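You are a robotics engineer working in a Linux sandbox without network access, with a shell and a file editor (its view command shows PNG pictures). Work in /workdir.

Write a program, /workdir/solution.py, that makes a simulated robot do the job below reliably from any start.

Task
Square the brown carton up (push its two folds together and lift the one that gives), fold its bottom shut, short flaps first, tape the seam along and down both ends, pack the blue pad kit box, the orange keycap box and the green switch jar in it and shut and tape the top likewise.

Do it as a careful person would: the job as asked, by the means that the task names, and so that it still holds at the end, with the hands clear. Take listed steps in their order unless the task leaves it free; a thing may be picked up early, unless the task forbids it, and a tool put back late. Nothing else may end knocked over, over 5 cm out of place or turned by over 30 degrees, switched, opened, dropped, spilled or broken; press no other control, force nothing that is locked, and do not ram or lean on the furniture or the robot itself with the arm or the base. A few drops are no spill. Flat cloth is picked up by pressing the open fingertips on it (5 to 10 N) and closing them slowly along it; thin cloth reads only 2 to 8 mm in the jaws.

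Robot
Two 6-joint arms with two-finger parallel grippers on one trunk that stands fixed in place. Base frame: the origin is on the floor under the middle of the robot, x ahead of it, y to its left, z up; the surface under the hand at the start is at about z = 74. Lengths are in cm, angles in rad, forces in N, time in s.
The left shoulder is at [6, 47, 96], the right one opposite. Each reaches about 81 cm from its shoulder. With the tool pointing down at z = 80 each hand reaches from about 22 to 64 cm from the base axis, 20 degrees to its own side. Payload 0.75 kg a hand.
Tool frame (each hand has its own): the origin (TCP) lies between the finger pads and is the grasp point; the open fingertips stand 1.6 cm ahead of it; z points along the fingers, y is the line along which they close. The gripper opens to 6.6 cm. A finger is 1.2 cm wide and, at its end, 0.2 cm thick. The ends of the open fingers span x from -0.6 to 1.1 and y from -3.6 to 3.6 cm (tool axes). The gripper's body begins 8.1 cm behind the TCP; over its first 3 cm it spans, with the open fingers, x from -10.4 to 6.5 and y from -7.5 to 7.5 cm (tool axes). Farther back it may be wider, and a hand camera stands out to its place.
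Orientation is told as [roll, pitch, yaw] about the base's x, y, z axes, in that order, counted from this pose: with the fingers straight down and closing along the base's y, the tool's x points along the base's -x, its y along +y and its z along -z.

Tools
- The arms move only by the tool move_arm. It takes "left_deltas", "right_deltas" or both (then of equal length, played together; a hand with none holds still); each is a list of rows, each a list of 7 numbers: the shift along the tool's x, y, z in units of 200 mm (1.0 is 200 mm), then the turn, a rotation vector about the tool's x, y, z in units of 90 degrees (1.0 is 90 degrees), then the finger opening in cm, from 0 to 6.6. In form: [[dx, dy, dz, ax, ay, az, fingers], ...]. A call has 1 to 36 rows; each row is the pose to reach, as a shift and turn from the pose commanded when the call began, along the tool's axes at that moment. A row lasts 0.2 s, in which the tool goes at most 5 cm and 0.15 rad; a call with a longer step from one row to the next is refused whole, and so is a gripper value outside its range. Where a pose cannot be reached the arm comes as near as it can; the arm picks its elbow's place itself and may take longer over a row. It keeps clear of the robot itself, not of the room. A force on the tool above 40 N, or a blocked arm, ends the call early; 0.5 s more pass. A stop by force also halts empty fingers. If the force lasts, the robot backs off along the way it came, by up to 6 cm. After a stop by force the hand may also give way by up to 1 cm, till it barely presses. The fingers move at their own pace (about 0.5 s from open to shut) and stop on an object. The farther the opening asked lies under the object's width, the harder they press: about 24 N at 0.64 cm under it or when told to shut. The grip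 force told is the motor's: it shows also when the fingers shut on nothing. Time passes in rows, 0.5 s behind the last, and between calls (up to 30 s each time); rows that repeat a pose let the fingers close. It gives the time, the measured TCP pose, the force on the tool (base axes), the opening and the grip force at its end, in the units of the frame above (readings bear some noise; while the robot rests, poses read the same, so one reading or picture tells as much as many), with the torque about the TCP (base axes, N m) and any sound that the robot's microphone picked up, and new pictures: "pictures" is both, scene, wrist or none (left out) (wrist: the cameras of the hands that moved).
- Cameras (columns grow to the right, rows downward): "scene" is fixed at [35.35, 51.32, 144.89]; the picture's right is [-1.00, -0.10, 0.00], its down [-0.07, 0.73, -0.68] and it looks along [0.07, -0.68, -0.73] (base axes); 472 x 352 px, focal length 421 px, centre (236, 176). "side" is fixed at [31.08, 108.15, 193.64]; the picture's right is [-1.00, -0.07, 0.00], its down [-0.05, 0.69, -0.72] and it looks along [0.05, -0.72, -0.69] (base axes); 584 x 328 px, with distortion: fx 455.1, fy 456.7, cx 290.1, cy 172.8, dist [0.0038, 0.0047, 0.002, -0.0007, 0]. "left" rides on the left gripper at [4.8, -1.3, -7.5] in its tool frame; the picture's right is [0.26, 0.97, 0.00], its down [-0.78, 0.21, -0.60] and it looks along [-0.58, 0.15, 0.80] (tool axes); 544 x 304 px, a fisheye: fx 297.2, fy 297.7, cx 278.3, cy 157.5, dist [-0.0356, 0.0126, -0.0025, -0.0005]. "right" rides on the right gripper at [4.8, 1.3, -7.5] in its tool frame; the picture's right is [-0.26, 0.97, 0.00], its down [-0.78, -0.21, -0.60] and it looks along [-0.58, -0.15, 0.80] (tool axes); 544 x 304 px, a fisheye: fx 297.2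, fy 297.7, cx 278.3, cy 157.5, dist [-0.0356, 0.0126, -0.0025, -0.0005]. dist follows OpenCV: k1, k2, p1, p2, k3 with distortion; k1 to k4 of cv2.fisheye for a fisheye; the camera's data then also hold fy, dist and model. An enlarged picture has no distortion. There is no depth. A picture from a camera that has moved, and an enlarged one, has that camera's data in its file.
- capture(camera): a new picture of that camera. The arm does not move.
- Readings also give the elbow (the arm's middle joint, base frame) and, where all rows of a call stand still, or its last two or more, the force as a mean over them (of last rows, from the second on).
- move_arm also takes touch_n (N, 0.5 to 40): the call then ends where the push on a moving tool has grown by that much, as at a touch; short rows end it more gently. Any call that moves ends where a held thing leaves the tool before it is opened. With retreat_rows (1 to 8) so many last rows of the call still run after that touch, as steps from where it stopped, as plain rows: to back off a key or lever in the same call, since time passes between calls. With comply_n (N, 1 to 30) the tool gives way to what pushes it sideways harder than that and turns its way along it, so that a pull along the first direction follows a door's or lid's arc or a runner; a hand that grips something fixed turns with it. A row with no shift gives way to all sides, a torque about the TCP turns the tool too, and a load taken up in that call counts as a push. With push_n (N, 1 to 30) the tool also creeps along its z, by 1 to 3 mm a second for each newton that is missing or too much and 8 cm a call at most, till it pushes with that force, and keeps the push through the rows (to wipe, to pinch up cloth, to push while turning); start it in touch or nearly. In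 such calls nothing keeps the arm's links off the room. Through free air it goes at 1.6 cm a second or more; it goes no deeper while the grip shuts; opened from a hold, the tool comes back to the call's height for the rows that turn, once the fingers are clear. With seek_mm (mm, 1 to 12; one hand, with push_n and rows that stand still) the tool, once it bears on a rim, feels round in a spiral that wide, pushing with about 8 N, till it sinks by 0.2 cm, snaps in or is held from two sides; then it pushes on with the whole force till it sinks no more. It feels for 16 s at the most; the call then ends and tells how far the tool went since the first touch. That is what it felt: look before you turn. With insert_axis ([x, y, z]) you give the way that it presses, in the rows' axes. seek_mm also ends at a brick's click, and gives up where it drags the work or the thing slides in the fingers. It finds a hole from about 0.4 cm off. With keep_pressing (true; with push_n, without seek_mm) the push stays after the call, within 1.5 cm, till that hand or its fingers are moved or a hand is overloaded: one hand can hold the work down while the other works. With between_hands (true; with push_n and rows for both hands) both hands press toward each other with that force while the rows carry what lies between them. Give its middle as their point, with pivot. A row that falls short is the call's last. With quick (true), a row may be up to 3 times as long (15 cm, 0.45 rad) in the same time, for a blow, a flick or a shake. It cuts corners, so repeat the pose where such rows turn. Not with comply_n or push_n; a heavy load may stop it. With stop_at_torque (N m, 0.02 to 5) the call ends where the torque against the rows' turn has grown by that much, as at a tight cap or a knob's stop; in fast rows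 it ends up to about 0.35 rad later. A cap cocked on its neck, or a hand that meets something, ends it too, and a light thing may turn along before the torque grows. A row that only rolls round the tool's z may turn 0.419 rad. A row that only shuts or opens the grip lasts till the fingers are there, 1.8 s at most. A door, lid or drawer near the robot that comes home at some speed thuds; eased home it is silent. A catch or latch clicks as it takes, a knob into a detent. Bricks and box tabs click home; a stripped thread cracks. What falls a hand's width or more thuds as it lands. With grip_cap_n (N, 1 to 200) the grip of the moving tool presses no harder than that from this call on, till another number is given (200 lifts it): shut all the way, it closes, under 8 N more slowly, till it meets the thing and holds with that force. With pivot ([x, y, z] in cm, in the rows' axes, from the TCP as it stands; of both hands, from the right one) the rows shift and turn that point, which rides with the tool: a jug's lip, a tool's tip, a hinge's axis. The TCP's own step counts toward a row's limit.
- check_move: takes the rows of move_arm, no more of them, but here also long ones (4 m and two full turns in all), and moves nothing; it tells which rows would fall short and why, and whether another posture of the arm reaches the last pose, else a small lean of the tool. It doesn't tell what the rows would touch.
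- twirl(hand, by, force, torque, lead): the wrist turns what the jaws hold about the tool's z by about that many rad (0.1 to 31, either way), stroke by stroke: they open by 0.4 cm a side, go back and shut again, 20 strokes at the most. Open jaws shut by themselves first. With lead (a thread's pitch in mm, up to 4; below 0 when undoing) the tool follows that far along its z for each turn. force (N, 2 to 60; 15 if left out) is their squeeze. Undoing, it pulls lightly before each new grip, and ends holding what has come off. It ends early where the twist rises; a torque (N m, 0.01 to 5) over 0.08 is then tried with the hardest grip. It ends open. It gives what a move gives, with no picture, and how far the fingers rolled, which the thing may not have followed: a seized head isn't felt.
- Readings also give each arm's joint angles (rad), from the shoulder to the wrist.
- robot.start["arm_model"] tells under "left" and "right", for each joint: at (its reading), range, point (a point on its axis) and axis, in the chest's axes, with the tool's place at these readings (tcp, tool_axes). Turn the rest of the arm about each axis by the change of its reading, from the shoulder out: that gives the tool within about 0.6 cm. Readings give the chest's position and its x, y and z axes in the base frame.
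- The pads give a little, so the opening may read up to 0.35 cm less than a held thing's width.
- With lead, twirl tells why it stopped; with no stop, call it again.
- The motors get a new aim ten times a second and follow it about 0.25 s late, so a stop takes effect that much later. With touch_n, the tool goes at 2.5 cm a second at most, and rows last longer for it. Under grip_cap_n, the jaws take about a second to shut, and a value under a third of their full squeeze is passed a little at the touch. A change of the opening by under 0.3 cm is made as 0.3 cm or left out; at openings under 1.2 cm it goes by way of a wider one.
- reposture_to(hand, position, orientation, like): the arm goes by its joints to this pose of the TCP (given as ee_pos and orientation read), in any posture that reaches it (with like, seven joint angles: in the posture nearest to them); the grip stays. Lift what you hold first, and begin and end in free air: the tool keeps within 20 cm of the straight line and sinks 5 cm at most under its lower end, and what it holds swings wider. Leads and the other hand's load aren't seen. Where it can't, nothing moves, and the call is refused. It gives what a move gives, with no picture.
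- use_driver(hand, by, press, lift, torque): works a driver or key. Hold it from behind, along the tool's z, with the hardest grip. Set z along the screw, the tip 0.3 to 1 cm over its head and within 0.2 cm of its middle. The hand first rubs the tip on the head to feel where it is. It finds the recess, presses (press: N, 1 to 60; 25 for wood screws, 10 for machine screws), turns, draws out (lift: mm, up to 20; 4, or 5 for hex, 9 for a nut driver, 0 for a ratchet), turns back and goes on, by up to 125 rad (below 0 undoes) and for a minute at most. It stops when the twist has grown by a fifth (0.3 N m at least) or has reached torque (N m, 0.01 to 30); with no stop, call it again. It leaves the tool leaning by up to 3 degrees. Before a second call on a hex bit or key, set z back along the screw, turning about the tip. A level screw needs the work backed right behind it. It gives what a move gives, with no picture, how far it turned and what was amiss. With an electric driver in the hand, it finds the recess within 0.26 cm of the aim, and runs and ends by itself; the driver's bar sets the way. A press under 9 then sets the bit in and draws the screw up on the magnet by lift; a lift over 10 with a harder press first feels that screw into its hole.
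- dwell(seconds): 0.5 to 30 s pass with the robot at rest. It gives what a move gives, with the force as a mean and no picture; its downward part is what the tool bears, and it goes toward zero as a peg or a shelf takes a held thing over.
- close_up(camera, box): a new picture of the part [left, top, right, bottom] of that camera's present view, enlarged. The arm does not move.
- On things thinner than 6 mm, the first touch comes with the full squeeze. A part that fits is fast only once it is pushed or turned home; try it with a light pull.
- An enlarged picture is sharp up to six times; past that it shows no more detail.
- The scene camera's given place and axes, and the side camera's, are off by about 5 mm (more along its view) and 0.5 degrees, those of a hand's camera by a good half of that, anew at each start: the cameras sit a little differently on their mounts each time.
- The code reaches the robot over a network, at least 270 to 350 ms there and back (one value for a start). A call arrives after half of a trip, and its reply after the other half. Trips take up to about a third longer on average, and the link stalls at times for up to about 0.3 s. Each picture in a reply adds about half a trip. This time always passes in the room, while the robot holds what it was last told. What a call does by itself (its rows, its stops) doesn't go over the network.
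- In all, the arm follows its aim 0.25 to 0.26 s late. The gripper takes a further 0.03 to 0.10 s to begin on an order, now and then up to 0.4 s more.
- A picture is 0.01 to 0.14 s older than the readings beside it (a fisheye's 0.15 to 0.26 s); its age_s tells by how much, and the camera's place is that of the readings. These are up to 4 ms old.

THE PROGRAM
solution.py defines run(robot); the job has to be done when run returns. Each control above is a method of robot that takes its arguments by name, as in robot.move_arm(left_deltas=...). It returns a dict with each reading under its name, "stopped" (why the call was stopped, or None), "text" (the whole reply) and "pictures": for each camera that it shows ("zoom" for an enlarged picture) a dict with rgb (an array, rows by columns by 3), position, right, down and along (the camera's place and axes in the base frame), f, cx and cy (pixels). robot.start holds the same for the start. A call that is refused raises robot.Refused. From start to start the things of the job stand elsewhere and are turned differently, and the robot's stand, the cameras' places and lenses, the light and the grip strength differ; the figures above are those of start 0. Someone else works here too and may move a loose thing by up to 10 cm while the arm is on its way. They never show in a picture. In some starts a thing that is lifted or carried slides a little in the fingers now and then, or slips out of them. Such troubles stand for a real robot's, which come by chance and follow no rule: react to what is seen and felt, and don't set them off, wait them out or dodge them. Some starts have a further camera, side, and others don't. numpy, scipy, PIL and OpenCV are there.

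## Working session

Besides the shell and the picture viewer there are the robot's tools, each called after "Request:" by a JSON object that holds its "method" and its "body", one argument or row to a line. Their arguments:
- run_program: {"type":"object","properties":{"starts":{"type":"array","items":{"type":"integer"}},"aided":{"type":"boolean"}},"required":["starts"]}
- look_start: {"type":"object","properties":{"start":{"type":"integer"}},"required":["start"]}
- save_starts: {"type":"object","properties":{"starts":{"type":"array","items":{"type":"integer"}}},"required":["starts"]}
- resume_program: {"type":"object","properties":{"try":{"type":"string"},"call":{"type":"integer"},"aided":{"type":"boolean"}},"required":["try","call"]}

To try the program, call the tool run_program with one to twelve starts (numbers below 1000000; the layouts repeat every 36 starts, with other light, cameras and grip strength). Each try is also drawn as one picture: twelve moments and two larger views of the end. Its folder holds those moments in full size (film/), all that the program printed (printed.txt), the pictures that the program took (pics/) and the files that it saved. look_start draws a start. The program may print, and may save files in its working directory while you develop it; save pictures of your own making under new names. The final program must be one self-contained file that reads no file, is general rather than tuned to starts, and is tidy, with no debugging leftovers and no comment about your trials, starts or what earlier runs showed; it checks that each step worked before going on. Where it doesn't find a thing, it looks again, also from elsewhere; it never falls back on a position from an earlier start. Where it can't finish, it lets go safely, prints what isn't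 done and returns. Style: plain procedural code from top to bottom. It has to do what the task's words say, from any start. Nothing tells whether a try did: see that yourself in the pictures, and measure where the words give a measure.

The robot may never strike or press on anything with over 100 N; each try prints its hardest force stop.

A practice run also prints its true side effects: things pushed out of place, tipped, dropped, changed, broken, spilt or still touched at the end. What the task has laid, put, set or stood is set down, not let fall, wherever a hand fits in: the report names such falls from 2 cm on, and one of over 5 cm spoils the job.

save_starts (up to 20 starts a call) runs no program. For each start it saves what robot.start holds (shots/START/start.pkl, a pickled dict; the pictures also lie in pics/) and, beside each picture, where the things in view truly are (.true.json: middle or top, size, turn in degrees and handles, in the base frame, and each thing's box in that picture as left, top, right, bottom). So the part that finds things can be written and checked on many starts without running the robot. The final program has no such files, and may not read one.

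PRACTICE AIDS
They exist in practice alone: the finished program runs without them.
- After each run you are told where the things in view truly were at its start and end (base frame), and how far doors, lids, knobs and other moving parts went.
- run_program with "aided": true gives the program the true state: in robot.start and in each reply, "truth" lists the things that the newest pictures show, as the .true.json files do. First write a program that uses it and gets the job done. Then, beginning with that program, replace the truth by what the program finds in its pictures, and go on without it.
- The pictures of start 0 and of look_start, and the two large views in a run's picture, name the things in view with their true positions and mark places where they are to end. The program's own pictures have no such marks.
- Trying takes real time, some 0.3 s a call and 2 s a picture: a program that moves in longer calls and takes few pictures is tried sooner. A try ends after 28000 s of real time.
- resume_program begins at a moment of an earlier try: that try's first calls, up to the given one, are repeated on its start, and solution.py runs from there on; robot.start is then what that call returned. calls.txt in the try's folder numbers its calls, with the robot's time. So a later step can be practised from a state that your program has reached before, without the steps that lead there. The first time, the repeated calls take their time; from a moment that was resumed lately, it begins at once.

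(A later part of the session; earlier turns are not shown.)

```bash
cd /workdir; cat src/b_find.py; cat src/devhead.py; cat src/d_main.py
```

```text
# ---------------------------------------------------------------- finding things

BROWN = ['brown'] * 12


def calibrated(view):
    return corrected(view, view['error'])


def edginess(view, parts, colours):
    """How much of the parts' contours lies on edges of the picture."""
    off, sure = match_edges(view, contours(view, parts), colours, 4)
    return 10 * grain(view, parts) * np.sum(sure * np.exp(-(off / 2.5) ** 2) - 0.12)


def agreement(views, parts, colours):
    """How well the parts explain the pictures: by the area of their colour that they cover and by their edges."""
    return sum(np.sum(((2 * v[colours[0]] - 1) * v['clear'])[cover(v, parts) > 0]) * grain(v, parts) ** 2 + edginess(v, parts, colours) for v in views)


def best_fit(views, model, colours, fits):
    return max(fits, key=lambda found: agreement(list(map(corrected, views, found[2])), model(found[0]), colours))


def locate(views, model, colours, guesses, spread, search, tries=1):
    """Fits the model from the most promising guesses; gives the best fit."""
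    def promise(x):
        parts = model(x)
        return sum(best_shift(calibrated(v), parts, colours[0], search)[1] for v in views)

    return best_fit(views, model, colours, [fit(views, model, colours, x, spread, search) for x in sorted(guesses, key=promise, reverse=True)[:tries]])


def learn(views, errors):
    """Keeps what a good fit has shown of the errors of the hands' cameras."""
    for view, error in zip(views, errors):
        name = view['name']
        if name in HANDS:
            known = S['doubt'][name][0] < 2
            S['error'][name] = (S['error'][name] + (0.3 if known else 1) * (error - S['error'][name])) * vec(1, 1, 1, 0, 0, 0)
            S['doubt'][name] = vec(1.3, 1.3, 1.3, 0.4, 0.4, 0.4)


def see_tube(views, c, yaws, search):
    fits = [locate(views, lying, BROWN, [np.r_[c[:2], yaw, angle] for yaw in yaws], vec(8, 8, 12, 25), search) for angle in (2, 15, 30, 45, 65, 90, 110)]
    return best_fit(views, lying, BROWN, fits)


def flap_angle(views, x, k):
    """The angle at which flap k best explains the pictures: by its free edge, by its outline, and by being bright where it faces up."""
    angles = np.arange(-60, 140 if k < 6 else 96, 3.0)
    others = [part for i, part in enumerate(standing(x)) if i != k and not (k > 5 and i in (4, 5) and x[i] > 60)]
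    flaps = np.array([standing(np.r_[x[:k], angle, x[k + 1:]])[k] for angle in angles])[:, :, None, None]
    hinge, side, length, thick = flaps[:, 0], *(flaps[:, i] - flaps[:, 0] for i in (4, 2, 1))
    grid = hinge + thick / 2 + np.linspace(0.06, 0.94, 12)[:, None, None] * side + vec(0.15, 0.35, 0.55, 0.75, 0.9, 1)[:, None] * length
    score = np.zeros(len(angles))
    for view in views:
        pixels, rays = project(view, grid), grid - view['place']
        seen = (sample(view['clear'], pixels) > 0.9) & ~hidden(view, grid, others)
        facing = np.sum(thick * rays, -1) / np.linalg.norm(rays, axis=-1) / BOARD
        brown, lit = sample(view['brown'], pixels), ramp(sample(view['light'], pixels), -0.75, -0.45)
        shade = abs(lit - ramp(-np.sign(facing) * thick[..., 2] / BOARD, 0.1, 0.45))
        face = np.where(sample(cover(view, others), pixels), 0.4 * (brown - 1), 2 * brown - 1) - 0.6 * shade * brown
        across = (pixels[:, -1, -1] - pixels[:, 0, -1])[:, None, None, ::-1] * (1, -1)
        line = np.log(sample(view['rgb'], pixels[:, :, -1:] + across / np.linalg.norm(across, axis=-1, keepdims=True) * np.arange(-3, 4)[:, None]) + 8)
        step = np.linalg.norm(line[:, :, 2:] - line[:, :, :-2], axis=-1) * vec(0.6, 0.9, 1, 0.9, 0.6)
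        score += np.sum((face * seen * abs(facing))[..., :-1], (1, 2)) * 0.4 + np.sum((ramp(step.max(-1), 0.04, 0.3) - 0.35) * seen[..., -1], 1)
    return angles[score.argmax()]


def see_standing(views, c, f, flaps, below, search):
    """The standing carton with the angles of its upper flaps; the short ones only while the long ones leave them in sight."""
    guesses = [np.r_[c[:2], heading(f) + yaw, 90 + shear, flaps, below] for yaw in range(-21, 22, 7) for shear in (0, -9)]
    x, share, errors = locate(views, standing, BROWN, guesses, vec(5, 5, 10, 5, 4, 4, 4, 4, 0), search)
    for _ in range(3 * (min(flaps) < 90)):
        before = x.copy()
        for k in (6, 7, 4, 5):
            if k > 5 or max(x[6:8]) < 25:
                x[k] = flap_angle(list(map(corrected, views, errors)), x, k)
        changed = abs(x - before).max() > 8
        x, share, errors = fit(views, standing, BROWN, x, vec(5, 5, 10, 5, 2, 2, 2, 2, 0), 0, errors, 2 * (changed or share < 0.6))
        if not changed:
            break
    return x, share, errors


def shows_inside(views, c, f, name):
    """Whether a thing's colour shows in the open carton."""
    l = np.cross(UP, f)
    floor, mouth = (block(at(c, TABLE + z) - LENGTH / 2 * f - WIDTH / 2 * l, LENGTH * f, WIDTH * l, height * UP) for z, height in ((1, 6), (WALL, 0.5)))
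    return max(np.sum(v[name.split()[0]] * cover(v, [floor]) * cover(v, [mouth]) * v['clear']) * grain(v, [floor]) ** 2 for v in views) > 4


def tape_marks(views, x):
    """How clearly tape shows, in the best view, at stations down the far end, along the seam and down the near end."""
    parts, f, l = standing(x), way(x[2]), way(x[2] + 90)
    top, end, wall = at(x, np.vstack(parts)[:, 2].max()), (LENGTH / 2 + BOARD + 0.1) * f, way(x[2] + x[3])
    down = np.arange(1.3, 4.4, 1)[:, None] * UP
    across = vec(-4.6, -4, -3.4, -1.6, -1.2, -0.8, 0.8, 1.2, 1.6, 3.4, 4, 4.6)[:, None]
    marks = []
    for stations, side in ((top + end - down, wall), (top + np.linspace(10.2, -10.2, 25)[:, None] * f, l), (top - end - down, wall)):
        grid, best = stations[:, None] + across * side, np.zeros(len(stations))
        for view in views:
            pixels = project(view, grid)
            seen = np.all((sample(view['seen'], pixels) > 0.9) & ~hidden(view, grid, parts), 1)
            tints = sample(cv2.blur(np.dstack([view[k] for k in ('light', 'a', 'b')]), (5, 5)), pixels).reshape(-1, 4, 3, 3).mean(2)
            for level in np.moveaxis(tints @ vec((1, 2, 0), (0, 1, 1)).T, -1, 0):
                best = np.maximum(best, seen * np.minimum(level[:, 1] - level[:, 0], level[:, 2] - level[:, 3]))
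        marks.append(best)
    return marks


def patches(view, colour, z, smallest, largest):
    """The places, at this height, of the patches of a colour whose area lies between these bounds."""
    view = calibrated(view)
    outlines = [on_plane(view, blob[:, 0].astype(float), z)[:, :2].astype(np.float32) for blob in blobs(view[colour] * view['seen'])]
    spots = [vec(*cv2.minAreaRect(c)[0]) for c in outlines if smallest < cv2.contourArea(c) < largest]
    return [p for p in spots if 15 < p[0] < 75 and abs(p[1]) < 75]


def filled(views, parts, colour):
    """How much of the parts is in sight, in square cm, and the share of it that has their colour."""
    weights = [cover(v, parts) * v['clear'] * grain(v, parts) ** 2 for v in views]
    area = sum(w.sum() for w in weights)
    return area, sum((w * v[colour]).sum() for w, v in zip(weights, views)) / (area + 1e-6)


def item_model(size):
    length, width, height = size
    if length == width:
        return lambda x: [drum(at(x, TABLE + height - LID / 2), LID * UP, width / 2)]
    return lambda x: [block(at(x, TABLE) - (length * way(x[2]) + width * way(x[2] + 90)) / 2, length * way(x[2]), width * way(x[2] + 90), height * UP)]


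def see_item(view, name, spots, yaws, sizes, search):
    """The best fit of a thing near one of these spots: its place, direction and size as it lies; None if there is no good one."""
    colour, fits = name.split()[0], []
    for size in sizes:
        model, boxy = item_model(size), size[0] > size[1]
        for p in spots:
            guesses = [np.r_[p[:2], yaw] for yaw in (yaws if boxy else [0])]
            x, share, errors = locate([view], model, [colour], guesses, vec(20, 20, 20 * boxy), search)
            seen = [corrected(view, errors[0])]
            area, full = filled(seen, model(x), colour)
            log('     item', name[:4], size, x, round(share, 2), round(area), round(full, 2), round(agreement(seen, model(x), [colour]))) if DEV.get('v') else None  #dev
            if share > 0.5 and full > 0.55 and area > 0.3 * size[0] * size[1]:
                fits.append((share * area * full, at(x, TABLE), way(x[2]), size))
    return max(fits, key=lambda f: f[0])[1:] if fits else None


def spot_item(view, name):
    length, width, height = ITEMS[name]
    spots = patches(view, name.split()[0], TABLE + height * 0.8, 0.3 * length * width, 3 * length * width)
    sizes = [(length, width, height)] + [(length, height, width)] * (length > width)
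    return see_item(view, name, spots, range(0, 180, 15), sizes, 2)


def lying_gun(x):
    """The tape gun's handle and the upper face of its roll."""
    r = turn(UP, x[2])
    face = at(x, TABLE + 5.2) + r @ GUN_ROLL
    return [block(at(x, TABLE + 1.2) + r @ vec(-15.3, -2.75, 0), *(r * vec(12.7, 2.05, 3.3)).T), drum(face, 0.1 * UP, 5.45), drum(face + 0.1 * UP, 0.1 * UP, 3.9)]


def see_gun(view, guesses, search):
    x, share, errors = locate([view], lying_gun, ['gun'] * 3, guesses, vec(20, 20, 20), search, 2)
    area, full = filled([corrected(view, errors[0])], lying_gun(x)[:1], 'red')
    log('     gun', x, round(share, 2), round(area), round(full, 2)) if DEV.get('v') else None  #dev
    return (at(x, TABLE), way(x[2])) if share > 0.4 and full > 0.7 and area > 12 else None


def spot_gun(view):
    spots = patches(view, 'red', TABLE + 5, 15, 120)
    guesses = [np.r_[p, yaw] for p in spots for yaw in range(-90, 91, 10)]
    return see_gun(view, guesses, 9) if guesses else None


def bare_table(views):
    """A map, two cells to the cm, of where some view shows nothing but the table's top for a cm around."""
    cells = np.stack(np.meshgrid(np.arange(200) / 2, np.arange(300) / 2 - 75, TABLE, indexing='ij'), -1)[:, :, 0]
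    bare = np.zeros((200, 300), np.uint8)
    for view in map(calibrated, views):
        rough = cv2.morphologyEx(view['light'], cv2.MORPH_GRADIENT, np.ones((3, 3)))
        plain = view['seen'] * (np.hypot(view['a'], view['b']) < 0.11) * (view['light'] > -0.65) * (rough < 0.12)
        bare |= cv2.erode((sample(cv2.erode(plain.astype(np.float32), np.ones((2, 2))), project(view, cells)) > 0.9).astype(np.uint8), np.ones((3, 3)))
    return cv2.morphologyEx(bare, cv2.MORPH_OPEN, np.ones((3, 3)))


def table_edge(bare):
    return np.median(np.argmax(np.r_[bare[24:80, 70:220], np.ones((1, 150))], 0)) / 2 + 11


def held_gun(roller, r):
    """The roller, the run of tape up to the roll, the roll and the side plate."""
    def slab(corners, z0, z1):
        return roller + np.array([vec(x, y, z) - GUN_ROLLER for x, y in corners for z in (z0, z1)]) @ r.T

    return [drum(roller, 4.9 * r[:, 2], 1.1), slab([(13.9, -6.1), (14, -6), (2.9, -4.5), (2.8, -4.4)], -2.4, 2.4),
            drum(roller + r @ (GUN_ROLL - GUN_ROLLER), 4.8 * r[:, 2], 5.45),
            slab([(-3.8, -3.1), (-3.8, 2.5), (6.7, 2.5), (14.4, -4.7), (14, -5.6)], -2.85, -2.55),
            drum(roller + r @ (GUN_ROLL - GUN_ROLLER), 4.95 * r[:, 2], 3.9), slab([(x, y) for x in (-15.3, -2.6) for y in (-2.75, -0.7)], -1.65, 1.65)]


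def onto_seam(view, c, f, top):
    """The view from just above the shut carton, corrected by the carton's edges and by its seam, bare or taped."""
    l, middle = np.cross(UP, f), at(c, top)
    box = [block(middle - LENGTH / 2 * f - 7.85 * l, LENGTH * f, 15.7 * l, -WALL * UP)]
    view = corrected(view, fit([view | dict(doubt=vec(2.5, 2.5, 2.5, 0.3, 0.3, 0.2))], lambda x: box, BROWN, np.zeros(1), np.zeros(1))[2][0])
    near, far, a = np.meshgrid(np.arange(-2.5, 2.5, 0.05), np.arange(-2.5, 2.5, 0.1), np.arange(-10, 10, 0.4))
    line = middle + a[..., None] * f + (near + (far - near) * (a + 10) / 20)[..., None] * l
    groove = ramp(cv2.morphologyEx(view['light'], cv2.MORPH_BLACKHAT, np.ones((13, 13))), 0.04, 0.6) * view['seen']
    score = sample(groove, project(view, line))
    for side in (-l, l):
        inner, outer = (project(view, line + k * side) for k in (2.25, 2.55))
        score += 0.5 * ramp(sample(view['b'], inner) - sample(view['b'], outer), 0.04, 0.3) * sample(view['clear'], inner) * sample(view['clear'], outer)
    best = np.unravel_index(score.sum(2).argmax(), score.shape[:2])
    m = turn(UP, -np.degrees((far[best][0] - near[best][0]) / 20))
    return view | dict(place=middle + m @ (view['place'] - middle - (near[best][0] + far[best][0]) / 2 * l), axes=m @ view['axes'],
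                       error=np.zeros(6), doubt=np.zeros(6), clear=view['seen'])


def swung(roller, r, f, x):
    """The held gun's roller and axes after a shift and after turns about the grip, sideways and along the seam."""
    l, grip = np.cross(UP, f), roller + r @ (GUN_GRIP - GUN_ROLLER)
    m = turn(f, x[3]) @ turn(l, x[4])
    return grip + m @ (roller - grip) + x[0] * f + x[1] * l + x[2] * UP, m @ r


def onto_side(view, carton):
    """The view of the carton's left side, corrected by the carton's edges; and the share of them that was found."""
    view = view | dict(doubt=vec(4, 4, 4, 0.8, 0.8, 0.8), clear=view['seen'])
    edges, wall, flap = ['any'] * 12, carton[2], carton[6]
    hinge = flap[1] + np.linspace(0.1, 0.9, 20)[:, None] * (flap[5] - flap[1])

    def merit(found):
        v = corrected(view, found[2][0])
        above, below = (project(v, hinge + 0.9 * unit(side)) for side in (flap[3] - flap[1], wall[1] - wall[3]))
        shade = ramp(sample(v['light'], above) - sample(v['light'], below), 0, 0.3) * sample(v['brown'], above) * sample(v['seen'], below)
        return (1 + found[1]) * edginess(v, carton, edges) + 60 * shade.mean()

    turns = [vec(x, y, 0, 0, 0, 0) for x in (-4, 0, 4) for y in range(-8, 9, 2)]
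    _, share, errors = max((fit([view], lambda x: carton, edges, np.zeros(1), np.zeros(1), 0, view['error'] + t, 1.6) for t in turns), key=merit)
    DEV['side'] = [errors[0], share]  #dev
    return corrected(view, errors[0]) | dict(error=np.zeros(6), doubt=np.zeros(6)), share


def see_from_side(view, roller, r, f):
    """Where the held gun is, by a view of its side."""
    def model(x):
        return held_gun(*swung(roller, r, f, x))

    colours, fits = ['any'] * 4 + ['red'] * 2, []
    for swing in (-6, 0, 6):
        guesses = [vec(a, 0, h, swing, lean) for a in (-1.2, -0.6, 0, 0.6, 1.2) for h in np.arange(-2.4, 2, 0.6) for lean in (-4, -2, 0, 2, 4)]
        guess = max(guesses, key=lambda x: edginess(view, model(x), colours))
        fits.append(fit([view], model, colours, guess, vec(0.7, 0.7, 0.7, 3, 2), 0, None, 0.8))
    x, share, _ = max(fits, key=lambda found: edginess(view, model(found[0]), colours))
    return swung(roller, r, f, x), share


def see_from_front(view, roller, r, f, swings):
    """Where the held gun is, by a view along the seam; it may have swung sideways in the fingers by these angles."""
    def model(x):
        return held_gun(*swung(roller, r, f, x))[:4]

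    colours = ['tape'] * 4
    x = max((vec(0, 0, h, swing, 0) for swing in swings for h in (-0.5, 0, 0.5)), key=lambda x: agreement([view], model(x), colours))
    x, share, _ = fit([view], model, colours, x, vec(0.4, 1, 0.6, 3, 1.5), 0, None, 0.9)
    return swung(roller, r, f, x), share
import os, glob, pickle
from PIL import Image
np.set_printoptions(precision=1, suppress=True, linewidth=200)
DEV = {'n': 0, 'log': None, 'cam': {}, 'warn': set()}
def log(*a):
    if DEV['log'] is None: DEV['log'] = open('log.txt', 'w')
    print(*a, file=DEV['log'], flush=True)
def save(pic, name):
    DEV['n'] += 1
    Image.fromarray(pic['rgb']).save(f"s{DEV['n']:02d}_{str(name).replace(' ','_')}.png")
def zoom(name, p, half=25, cam='side'):
    rb = S['robot']
    if not S.get('side', 1): cam = 'scene'
    if cam not in DEV['cam']: DEV['cam'][cam] = rb.capture(camera=cam)['pictures'][cam]
    c = DEV['cam'][cam]; d = np.asarray(p, float) - c['position']; z = d @ c['along']
    u = np.array([c['cx'] + c['f'] * (d @ c['right']) / z, c['cy'] + c['f'] * (d @ c['down']) / z]); H, W = c['rgb'].shape[:2]
    h = min(half * c['f'] / z, H / 2); w = h * W / H
    u[0] = np.clip(u[0], w, W - w); u[1] = np.clip(u[1], h, H - h)
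    save(rb.close_up(camera=cam, box=[int(u[0] - w), int(u[1] - h), int(u[0] + w), int(u[1] + h)])['pictures']['zoom'], name)
def shot(name, cam):
    r = S['robot'].capture(camera=cam); save(r['pictures'][cam], name); return r
def st(name='', hands=HANDS):
    r = S['reply']
    for h in hands:
        p, R = pose(h)
        log(f"  {name} {h[0]} p={p} err={p - S['aim'][h][0]} F={np.round(r[h + '_ft_force'])} o={r[h + '_opening']} g={r[h + '_grasp_force']}")
class Spy:
    def __init__(s, rb): s.rb = rb; s.start = rb.start; s.Refused = rb.Refused; s.n = 0
    def __getattr__(s, name):
        f = getattr(s.rb, name)
        def g(**k):
            s.n += 1
            r = f(**k)
            for l in (r.get('text') or '').split('\n'):
                if 'out of reach' in l or 'heard' in l or 'left the' in l: log('  TEXT', s.n, l[:160])
            if r.get('stopped'): log('  STOPPED', s.n, r['stopped'][:110])
            return r
        return g
def mark(name):
    os.makedirs('state', exist_ok=True)
    pickle.dump({k: v for k, v in S.items() if k != 'robot'} | {'reply': {a: b for a, b in S['reply'].items() if a != 'pictures'}}, open(f"state/{S['robot'].n}.pkl", 'wb'))
    log(f"== {name} call {S['robot'].n} t={S['reply']['clock']:.0f}")
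def start(robot, run=None, call=0):
    rb = Spy(robot)
    if run is None: begin(rb); S['side'] = 'side' in rb.start['pictures']; S['T'] = {}
    else:
        S.update(pickle.load(open(glob.glob(f'/workdir/runs/{run}*/state/{call}.pkl')[0], 'rb'))); S['robot'] = rb; rb.n = call
    S['aided'] = 'truth' in rb.start
    return rb
HULL = np.array([(x, y, z) for x in (-6, -11.3) for y in (-2.2, 2.2) for z in (-9.5, -13.8)] + [(x, y, z) for x in (-2, 2) for y in (-7.5, 7.5) for z in (-8.1, -11.3)]
    + [(6.3, y, z) for y in (-2, 2) for z in (-7.3, -9.4)] + [(0, 0, 1.6)] + [(x, y, z) for x in (-2.3, 2.3) for y in (-2.3, 2.3) for z in (-15, -22)])
def platform(h, p, r):
    P = p + HULL @ r.T
    return np.maximum(P[:, 0] - 20.5, P[:, 2] - 84).min()
_lead = lead
def lead(h, p, r):
    q, d = joints(h, p, r), stretch(h, p, r)
    bad = [i for i in range(6) if q[i] < LOW[i] + .05 or q[i] > HIGH[i] - .05] + (['far'] if d > 59.3 else [])
    bad += ['body'] if platform(h, p, r) < 0 else []
    key = (h, tuple(bad), S['robot'].n)
    if bad and key not in DEV['warn']: DEV['warn'].add(key); log('  LIMIT', S['robot'].n, h, bad, p, np.round(q, 2).tolist(), round(d, 1))
    return _lead(h, p, r)


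# ---------------------------------------------------------------- the job

def job():
    c, u = survey()
    goal = squaring_place(*S['home'])
    rest('right')
    clear_room(work_room(c, u, goal), outline(c, u, -11, 26, -13, 13))
    mark('cleared')  #dev
    c, u, angle = square(c, u, goal)
    rest('left')
    stand_up(c, u, angle)
    mark('standing')  #dev
    flip(*tape_end('bottom', *shut_end('bottom', *stand_ready('bottom'), UPRIGHT)))
    mark('flipped')  #dev
    c, f, top = stand_ready('top')
    spread_longs(c, f, top)
    mark('spread')  #dev
    c, f, flaps = pack(c, f, top)
    tape_end('top', *shut_end('top', c, f, top, flaps))


def let_go():
    """Lays down what a hand still holds and takes both hands clear."""
    if 'gun' in S and holding_gun():
        return_gun()
    rest(*HANDS)


def run(robot):
    robot = start(robot)  #dev
    #final begin(robot)
    try:
        job()
    except (Failed, robot.Refused) as trouble:
        S['flaws'].append(f'{trouble}, and the steps after that are not done')
    except Exception:  #dev
        import traceback; log('CRASH', traceback.format_exc()[-900:])  #dev
    let_go()
    log('END', S['flaws'])  #dev
    print('Not done: ' + '; '.join(S['flaws']) if S['flaws'] else 'The carton is packed, shut and taped.')
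```

```bash
cd /workdir; sed -n 1,430p src/c_job.py
```

```text
# ---------------------------------------------------------------- looking round

PACK_PITCH = 16
PACK_LEANS = [(PACK_PITCH, 0)]
ANY_LEANS = [(pitch, tilt) for tilt in (0, 8, -8, 14, -14) for pitch in (0, 10, -10, 20, -20, 30, -30, 40, -40)]
GUN_STOP = 36.0
FLIP_ROLL = {'left': 10, 'right': 35}
UPRIGHT, SPREAD, CREASED, SHUT = np.array([(0, 0, 0, 0), (0, 0, -30, -30), (90, 90, 50, 50), (90, 90, 90, 90)])


def work_place(end):
    """Where the carton stands while that end is shut: its middle, its seam's direction and the height of its top."""
    x = max(35, min(S['edge'] + 7.5, 36), S['edge'] + 5.5)
    f = way(-14 - 1.7 * (x - 35))
    if end == 'bottom':
        return vec(x, -6 + 0.5 * (x - 35), TABLE), f, TABLE + FLAP + WALL + BOARD
    return vec(x, -2.5, TABLE), f, TABLE + WALL + 2 * BOARD + 0.1


def look_at(c, height):
    """Both hands' cameras look down at a place from either side."""
    eyes = {h: vec(np.clip(c[0] - 20, 14, 24), SIDE[h] * max(SIDE[h] * c[1] + 19, 8), TABLE + 39.5 + 0.8 * height) for h in HANDS}
    go_clear(**{h: look_pose(h, eyes[h], at(c, TABLE + height)) for h in HANDS})
    return look('left', 'right', 'scene')


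def find_tube(c, u=None):
    """The lying carton: its front wall's middle, its direction and the angle at its left fold; and the views of it."""
    for shift in vec((0, -5, 0), (5, -9, 0), (-3, 2, 0)):
        views = look_at(c + shift, 3)
        yaws, search = (range(-130, -49, 8), 22) if u is None else (heading(u) + np.arange(-16, 17, 8), 8)
        x, share, errors = see_tube(views, c, yaws, search)
        told_tube(x, share)  #dev
        if share > 0.5:
            learn(views, errors)
            break
        u = None
    need(share > 0.3, 'the lying carton is not found')
    return at(x, TABLE), way(x[2]), x[3], views


def find_standing(c, f, top, *states):
    """The standing carton, its flaps being about as in one of these states: its place, direction and flap angles; and the views of it."""
    for shift, search in ((0, 6), (3, 12), (-3, 12)):
        views = look_at(c + shift * f, top - TABLE - 5)
        fits = [see_standing(views, c, f, flaps, 0 if top > TABLE + WALL + FLAP else 90, search) for flaps in states]
        x, share, errors = best_fit(views, standing, BROWN, fits)
        told_standing(x, share)  #dev
        if share > 0.45:
            learn(views, errors)
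            return at(x, TABLE), way(x[2]), x[4:8], list(map(corrected, views, errors))
    raise Failed('the carton does not stand as it should')


def find_item(name, views=()):
    """Looks for a thing in these views, then where it last lay, then all over the table."""
    seen = next(filter(None, (spot_item(view, name) for view in views)), None)
    last = [S['items'][name][0]] if name in S['items'] else []
    for p in last + [vec(x, y, TABLE) for x, y in ((38, 18), (54, 16), (42, 34), (54, 0), (32, 6))]:
        if not seen:
            go_clear(left=look_pose('left', vec(np.clip(p[0] - 16, 18, 36), max(p[1], 10) + 8, TABLE + 36), p))
            seen = spot_item(*look('left'), name)
    need(seen, f'the {name} is not found')
    told_item(name, seen)  #dev
    S['items'][name] = seen


def find_gun(views=()):
    """Looks for the tape gun in these views, then where it last lay, then all over the table's right side."""
    seen = next(filter(None, map(spot_gun, views)), None)
    last = [S['home'][0]] if 'home' in S else []
    for p in last + [vec(x, y, TABLE) for x, y in ((44, -52), (56, -44), (40, -34))]:
        if not seen:
            go_clear(right=look_pose('right', vec(p[0] - 16, p[1] + 3, TABLE + 36), p))
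            seen = spot_gun(*look('right'))
    need(seen, 'the tape gun is not found')
    told_gun(seen)  #dev
    return seen


def survey():
    """Finds the carton, the things to pack, the tape gun and the free part of the table."""
    c, u, angle, views = find_tube(vec(41, -9, TABLE))
    views = views[:2]
    for eyes in ({'left': ((21, 27, 120), (42, 10)), 'right': ((24, -40, 118), (46, -46))},
                 {'left': ((24, 36, 120), (44, 28)), 'right': ((22, -18, 118), (33, -18))}):
        go_clear(**{h: look_pose(h, vec(*eye), at(target, TABLE)) for h, (eye, target) in eyes.items()})
        views += look(*HANDS)
    for name in ITEMS:
        find_item(name, views[2::2])
    S['home'] = find_gun(views[3:4])
    bare = bare_table(views)
    S['edge'] = table_edge(bare)
    log('edge', S['edge'], EDGES[int(os.getcwd().split('start')[-1]) % 36])  #dev
    S['free'] = bare | (clearance([item_outline(*item) for item in S['items'].values()] + [outline(c, u, -11, 26, -13, 13)]) < 3.5)
    S['free'][:int(2 * S['edge'])] = 0
    return c, u


# ---------------------------------------------------------------- the three things to pack

def hover(tcp, r, height):
    """Above a grasp, and so far back that the hand's camera keeps the thing in view."""
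    return tcp + height / r[2, 2] * r[:, 2] + 0.35 * (height - 3.4) * unit(at(r[:, 0], 0)), r


def item_grasp(p, along, size, leans=PACK_LEANS):
    """The most natural pose of the left hand that takes the thing across its width."""
    length, width, height = size
    natural = heading(shoulder('left') - p)
    ways = [heading(along), heading(along) + 180] if length > width else natural + np.arange(0, 360, 30)
    for pitch, tilt in leans:
        for az in sorted(ways, key=lambda a: abs(wrap(a - natural))):
            r = turn(way(az), tilt) @ axes(-UP - tan(pitch) * way(az), way(az))
            depth, ahead = (2.3, 1.3) if length > width else (1.8, 0.2)
            tcp = tip(at(p, TABLE + max(height - depth, 0.7)) - ahead * pitch / PACK_PITCH * way(az), r)[0]
            if reachable('left', tcp, r) and reachable('left', tcp + 8 * UP, r):
                return tcp, r
    return None


def holding(name):
    return -0.7 < opening('left') - S['items'][name][2][1] < 0.4


def take_item(name, leans):
    """Looks again and again on the way down, grips the thing and lifts it; gives the grasp, or None if it has to be tried anew."""
    p, along, size = S['items'][name]
    tcp, r = item_grasp(p, along, size, leans)
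    go_clear(left=within_reach('left', at(hover(tcp, r, 8)[0], 99), r))
    for height, slack in ((8, 3), (3.4, 1.3)):
        move(left=within_reach('left', *hover(tcp, r, height)))
        settle(['left'])
        seen = see_item(*look('left'), name, [p], [heading(along)], [size], 3)
        told_item(name, seen)  #dev
        grasp = seen and np.linalg.norm(seen[0] - p) < slack and item_grasp(*seen, leans)
        if not grasp or gap(grasp, (tcp, r))[1] > 0.7:
            log('moved', name, height, p, seen)  #dev
            move(left=within_reach('left', *hover(tcp, r, 10)))
            return None
        S['items'][name], (p, along, _), (tcp, r) = seen, seen, grasp
    move(left=[hover(tcp, r, 3.2), (tcp, r)], step=1.2)
    if held_up('left') < 1:
        fingers(0, ['left'], grip_cap_n=12)
        move(left=(tcp + 1.5 * UP, r), step=1)
    st('took ' + name, ['left'])  #dev
    if holding(name):
        return tcp, r
    move(left=(tcp + 0.3 * UP, r) if opening('left') < 6 else (None, None))
    fingers(OPEN, ['left'], grip_cap_n=200)
    return None


def outline(c, u, a0, a1, b0, b1):
    n = np.cross(UP, u)
    return np.array([(c + a * u + b * n)[:2] for a, b in ((a0, b0), (a1, b0), (a1, b1), (a0, b1))])


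def item_outline(p, along, size, more=0.0):
    a, b = size[0] / 2, size[1] / 2 + more
    return outline(p, along, -a, a, -b, b)


def clearance(shapes, free=1):
    """A map, two cells to the cm, of the distance from these outlines (below zero inside them) and from what is not free."""
    free = np.ones((200, 300), np.uint8) * free
    for shape in shapes:
        cv2.fillConvexPoly(free, cv2.convexHull(np.round((shape + (0, 75))[:, ::-1] * 2).astype(np.int32)), 0)
    return (cv2.distanceTransform(free, cv2.DIST_L2, 5) - cv2.distanceTransform(1 - free, cv2.DIST_L2, 5)) / 2


def least(field, shape):
    t = np.linspace(0, 1, 8)[:, None, None]
    cells = np.round((shape * t + np.roll(shape, 1, 0) * (1 - t) + (0, 75)).reshape(-1, 2) * 2).astype(int)
    return field[np.clip(cells[:, 0], 0, 199), np.clip(cells[:, 1], 0, 299)].min()


def work_room(c, u, goal):
    """The outlines that the carton and the hands will sweep."""
    right = way(-90)
    zones = [np.vstack([outline(c, u, -11.5, 26.5, -13, 13), outline(goal, right, -11.5, 26.5, -13, 13)]),
             outline(goal, right, -17, 26, -13.5, 13.5), outline(goal, right, -26.5, 0, -6.5, 0.5)]
    for place, f, _ in map(work_place, ('bottom', 'top')):
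        zones += [outline(place, f, -15, 19, -10, 10), outline(place, f, -3.5, 3.5, 0, 23)]
    return zones + [outline(place, f, -17, 17, 0, 17.5)]


def better_spot(name, zones, carton):
    """A free spot for a thing that is in the way or cannot be packed from where it lies; None if it may stay."""
    needed, (p, along, size) = clearance(zones), S['items'][name]
    now = least(needed, item_outline(p, along, size)) if item_grasp(p, along, size) else -99
    if now > -0.5:
        return None
    taken = clearance([item_outline(*item, 0.5) for other, item in S['items'].items() if other != name] + [carton], S['free'])
    spots = []
    for x in np.arange(24, 60, 1.0):
        for y in np.arange(8, 44, 1.0):
            for az in (0, 45, 90, 135):
                q = vec(x, y, TABLE)
                room = least(taken, item_outline(q, way(az), size, 1.0))
                if room > 1:
                    free = least(needed, item_outline(q, way(az), size))
                    far = max(np.linalg.norm((q - shoulder('left'))[:2]) - 53, 0)
                    spots.append((min(free, 2) + 0.5 * min(room, 2.5) - 0.3 * far - 0.02 * np.linalg.norm(q - p), free, q, way(az)))
    spots.sort(key=lambda s: -s[0])
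    spot = next((s for s in spots if item_grasp(s[2], s[3], size)), None)
    log('aside', name, p, round(now, 1), spot and spot[1:])  #dev
    return spot[2:] if spot and spot[1] > now + 1 else None


def set_aside(name, spot, direction):
    grasp = item_grasp(*S['items'][name], ANY_LEANS) and take_item(name, ANY_LEANS)
    if grasp:
        (p, along, size), (tcp, r) = S['items'][name], grasp
        turns = [turn(UP, heading(direction) - heading(along) + k) for k in range(0, 360, 180 if size[0] > size[1] else 30)]
        ends = [(spot + m @ (tcp - p), m @ r) for m in turns]
        end, m = min(ends, key=lambda e: abs(joints('left', *e)[5]) + 10 * (not reachable('left', e[0] + 8 * UP, e[1])))
        if not (move(left=(tcp + 6 * UP, r), step=2) or travel(left=(end + 6 * UP, m)) or move(left=(end + 2.5 * UP, m), step=2)):
            settle(['left'])
            move(left=(end - 0.2 * UP, m), step=1)
        S['items'][name] = (at(pose('left')[0], TABLE), direction, size)
        fingers(OPEN, ['left'], grip_cap_n=200)
        move(left=shifted('left', 10 * UP))
    find_item(name)


def clear_room(zones, carton):
    """Sets aside the things that lie in these zones or too far off to be packed from where they are."""
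    for name in list(S['items']) * 4:
        spot = better_spot(name, zones, carton)
        if spot:
            set_aside(name, *spot)


def put_in(name, grasp, c, f):
    """Lowers the thing across the carton onto its floor, the hand leaning so that it clears the walls."""
    l, (tcp, r) = np.cross(UP, f), grasp
    width = S['items'][name][2][1]
    end = {'blue pad kit box': 1, 'orange keycap box': -1}.get(name, 0)
    inside = r.T @ (S['items'][name][0] - tcp)
    m = turn(l, -17 * end) @ axes(-UP - tan(PACK_PITCH) * l, l)
    foot = at(c, TABLE + 2 * BOARD) + (end * (4 + width / 2) * f + width / 2 * sin(17) * UP if end else -2 * l - BOARD * UP)

    def carry(height):
        return within_reach('left', foot + height * UP - end * np.clip(height - 1.2, 0, 2) * f - m @ inside, m)

    move(left=[(tcp + 8 * UP, r), within_reach('left', at(tcp, 98), r)])
    if holding(name):
        travel(left=carry(20))
    if holding(name):
        move(left=carry(16), step=1.5)
        settle(['left'])
        move(left=[carry(h) for h in (10, 3.2, 1.5)], step=1.5)
        st('in', ['left'])  #dev
        move(left=carry(-0.2), step=0.6)
        st('down', ['left'])  #dev
        fingers(min(OPEN, width + 1.2), ['left'], grip_cap_n=200)
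        move(left=[shifted('left', 3 * UP - 1.2 * end * f), carry(10), carry(19)], step=2)
    fingers(OPEN, ['left'], grip_cap_n=200)


def pack(c, f, top):
    """Packs the things one by one, until each shows inside the carton; gives the carton's place and flap angles."""
    for _ in range(14):
        c, f, flaps, views = find_standing(c, f, top, SPREAD)
        S['items'] = {name: item for name, item in S['items'].items() if not shows_inside(views, c, f, name)}
        told_packed(c, f); mark('pack')  #dev
        if not S['items']:
            return c, f, flaps
        name = next(iter(S['items']))
        find_item(name)
        spot = better_spot(name, [outline(c, f, -17, 17, -17, 16)], outline(c, f, -12, 12, -12, 12))
        if spot:
            set_aside(name, *spot)
        grasp = item_grasp(*S['items'][name]) and take_item(name, PACK_LEANS)
        if grasp:
            put_in(name, grasp, c, f)
    raise Failed(f'the {name} is not packed')


# ---------------------------------------------------------------- squaring the carton

def squaring_place(gun, nose):
    """Where the flat carton has to lie so that the right hand, leaning at its fold, keeps off the tape gun."""
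    roll, handle = (gun + turn(UP, heading(nose)) @ p for p in (GUN_ROLL, vec(-10, -0.75, 0)))
    x = max(np.clip(roll[0] - 5.5, 37, 39), S['edge'] + 9)
    return vec(x, max(-9, roll[1] + (38 if roll[0] > 40 else 46), min(handle[1] + 42, -2)), TABLE)


def drag(c, u, goal, angle):
    """Slides the flat carton under the fingertips of both hands until it lies square before the robot at goal."""
    spots = {'left': vec(-7, -8, 0), 'right': vec(20, -5, 0)}
    hands = {}
    for h in HANDS:
        out = at(c + turn(UP, heading(u)) @ spots[h] - shoulder(h), 0)
        lean = np.clip(3 * (np.linalg.norm(out) - 50), 0, 24)
        hands[h] = axes(tan(lean) * unit(out) - UP, SIDE[h] * np.cross(out, UP))
    yaw = wrap(-90 - heading(u))

    def touch(t, z):
        return {h: tip(at(c + t * (goal - c) + turn(UP, heading(u) + t * yaw) @ spots[h], z[h]), hands[h], 0) for h in HANDS}

    travel(**touch(0, dict.fromkeys(HANDS, TABLE + 7 + WIDTH * sin(angle))))
    settle()
    move(**touch(0, dict.fromkeys(HANDS, TABLE + 2.3)), step=0.8)
    bear_down(HANDS, 0.35)
    st('press')  #dev
    z = {h: (S['aim'][h][0] + hands[h] @ vec(0.4, 0, 1.6))[2] for h in HANDS}
    path = [touch(t, z) for t in (0.25, 0.5, 0.75, 1)]
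    move(**{h: [p[h] for p in path] for h in HANDS}, step=1)
    move(**{h: shifted(h, 8 * UP) for h in HANDS})


def fold_stop(c, u, push, height, lean=32, g=0.0):
    """The left hand's pose with its fingertips at the left fold."""
    n = np.cross(UP, u)
    r = axes(tan(lean) * u - UP, -n)
    return tip(c - 3 * n + (push - LENGTH / 2) * u + (height + g * sin(lean)) * UP, r, g, np.sign(r[2, 1]) * g / 2)


def right_fold(c, u, angle, push, press):
    return c - 3 * np.cross(UP, u) + (LENGTH / 2 + (WIDTH - press) * cos(angle) - push) * u + (BOARD + (WIDTH - press) * sin(angle)) * UP


def pop_open(c, u, fork, prop):
    """Pushes the two folds together and lifts the right one. Each hand's lower finger is a foot that sets how high the other meets the fold."""
    r = axes(-tan(29) * u - UP, -np.cross(UP, u))
    lift = dict.fromkeys(HANDS, 0.0)

    def stop(push, height, lean=32):
        return fold_stop(c, u, push, height + lift['left'], lean, prop)

    def forked(p):
        return tip(p + lift['right'] * UP, r, fork, np.sign(r[2, 1]) * (fork / 2 + 0.2))

    def edge(out, height):
        return forked(right_fold(c, u, 0, -out, 0) + (height + fork / 2 + 0.2 - BOARD) * UP)

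    def lever(*steps):
        """Gives the distance that is left between the hands."""
        move(left=[stop(min(p, 1.5), -0.2, np.clip(a - 10, 32, 43)) for a, p in steps], right=[forked(right_fold(c, u, a, p, a / 200)) for a, p in steps], step=0.7)
        return gap(pose('left'), pose('right'))[0]

    travel(left=stop(-2, 7), right=edge(2, 7))
    settle()
    move(left=stop(-2, 1.6), right=edge(2, 1.6), step=0.8)
    bear_down(HANDS, 0.42)
    table = {h: pose(h)[0][2] for h in HANDS}
    lift.update(left=table['left'] - stop(0, 0)[0][2], right=table['right'] - edge(0, 0)[0][2])
    log('lift', np.round(list(lift.values()), 2).tolist(), fork, prop)  #dev
    low = dict.fromkeys(HANDS, 0.15)
    move(left=stop(-2, 0.8), right=edge(2, 0.8))
    for out in (1.9, 1.6, 1.2, 0.8, 0.3, -0.3):
        move(left=stop(-out, low['left']), right=edge(out, low['right']), step=0.5)
        for h in HANDS:
            hover = pose(h)[0][2] - table[h]
            low[h] += 0.15 if hover < 0.03 and out > 0.5 else min(0.14 - hover, 0)
    log('hover', [round(pose(h)[0][2] - table[h], 2) for h in HANDS], 'span', round(gap(pose('left'), pose('right'))[0], 2))  #dev
    move(left=[stop(p, low['left'] - 0.1) for p in (0.7, 1.1, 1.4, 1.7)], step=0.3,
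         right=[edge(-0.9, low['right']), edge(-1.3, 1.7), edge(-1.9, 1.7), edge(-2.5, 1.7)])
    given = lever((14, 2.2)) - lever((22, 1.7), (35, 1.0))
    log('given', round(given, 2)); st('35'); note('35')  #dev
    if given > 0.6:
        lever((50, 0.5), (65, 0.3), (80, 0.3), (90, 0.2), (75, 0), (60, 0), (45, -0.3), (32, -1))
    else:
        lever((22, 1.2), (8, 1.0), (3, 0))
    move(left=shifted('left', -2 * u + 2 * UP), right=shifted('right', 3 * u + UP), step=0.8)


def bend_square(c, u, angle):
    """With the left fold stopped, the right hand goes astride the raised fold and bends the walls so far past square that they stay square."""
    r = axes(-tan(35) * u - UP, -np.cross(UP, u))

    def astride(deg, push=0.0, press=0.0):
        g, back = np.interp(deg, (55, 90), (3.2, 4.5)), 3.35 - 2.2 * max(tan(deg - 90), 0)
        return tip(right_fold(c, u, deg, push, press) - back * u + BOARD * UP, r, g, np.sign(r[2, 1]) * g / 2)

    def clear(deg, push, rise=0.6):
        p, _, g = astride(deg, push)
        return p + rise * UP, r, g

    travel(left=fold_stop(c, u, -2, 7), right=clear(angle, -4, 5))
    settle()
    move(left=fold_stop(c, u, -2, 1.6), right=clear(angle, -4, 1), step=0.8)
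    bear_down(['left'], 0.42)
    lift = pose('left')[0][2] - fold_stop(c, u, 0, 0)[0][2]
    steps = np.linspace(angle, 90, 7)
    move(left=fold_stop(c, u, -0.4, lift + 0.1), right=clear(angle, -0.6, 0.8), step=0.7)
    stopped = move(left=[fold_stop(c, u, 0.3, lift - 0.15, np.clip(a - 10, 32, 43)) for a in steps], right=[clear(a, 0.3) for a in steps], step=0.7)
    st('90', ['right']); note('90')  #dev
    if stopped or not bear_down(['right'], 0.5, 2.5):
        move(right=[clear(a, -1) for a in (80, 65, 50, 35)], step=1)
        move(left=shifted('left', -2 * u + 2 * UP), right=shifted('right', 4 * u + UP), step=1)
        return
    press = astride(90)[0][2] - S['aim']['right'][0][2]
    log('press', round(press, 2))  #dev
    move(right=astride(95, 0, press), step=0.7)
    move(left=[fold_stop(c, u, -6, 3, 43), fold_stop(c, u, -16, 18, 43)])
    move(right=[astride(a, 0, press - 0.4 * (a > 115)) for a in range(100, 137, 4)], step=0.8)
    st('136', ['right']); note('136')  #dev
    wait(4)
    move(right=[astride(a, 0, press - 0.8) for a in range(130, 89, -5)], step=0.6)
    move(right=[shifted('right', u + 1.5 * UP), shifted('right', 3 * u + 5 * UP)], step=0.8)


def square(c, u, goal):
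    """Makes a square tube of the flat carton; gives its place, direction and angle."""
    feet = [(1.3, 0), (1.55, 0), (1.05, 0), (1.3, 0.35), (1.8, 0), (0.8, 0.35), (1.3, 0)]
    for _ in range(14):
        c, u, angle, _ = find_tube(c, u)
        mark('tube')  #dev
        if 80 < angle < 104:
            return c, u, angle
        astray = max(np.linalg.norm(c - goal), abs(heading(u) + 90) / 2.5)
        if astray > (1.6 if angle < 9 else 5.5) and angle < 50:
            drag(c, u, goal, angle)
            c, u = goal, way(-90)
        elif angle >= 9:
            bend_square(c, u, angle)
        elif feet:
            pop_open(c, u, *feet.pop(0))
    raise Failed('the carton is not squared up')


def stand_up(c, u, angle):
    """Takes the lying tube by its upper wall and stands it bottom up on the work place."""
    w = np.cross(UP, u)
    r = axes(w, u)
```

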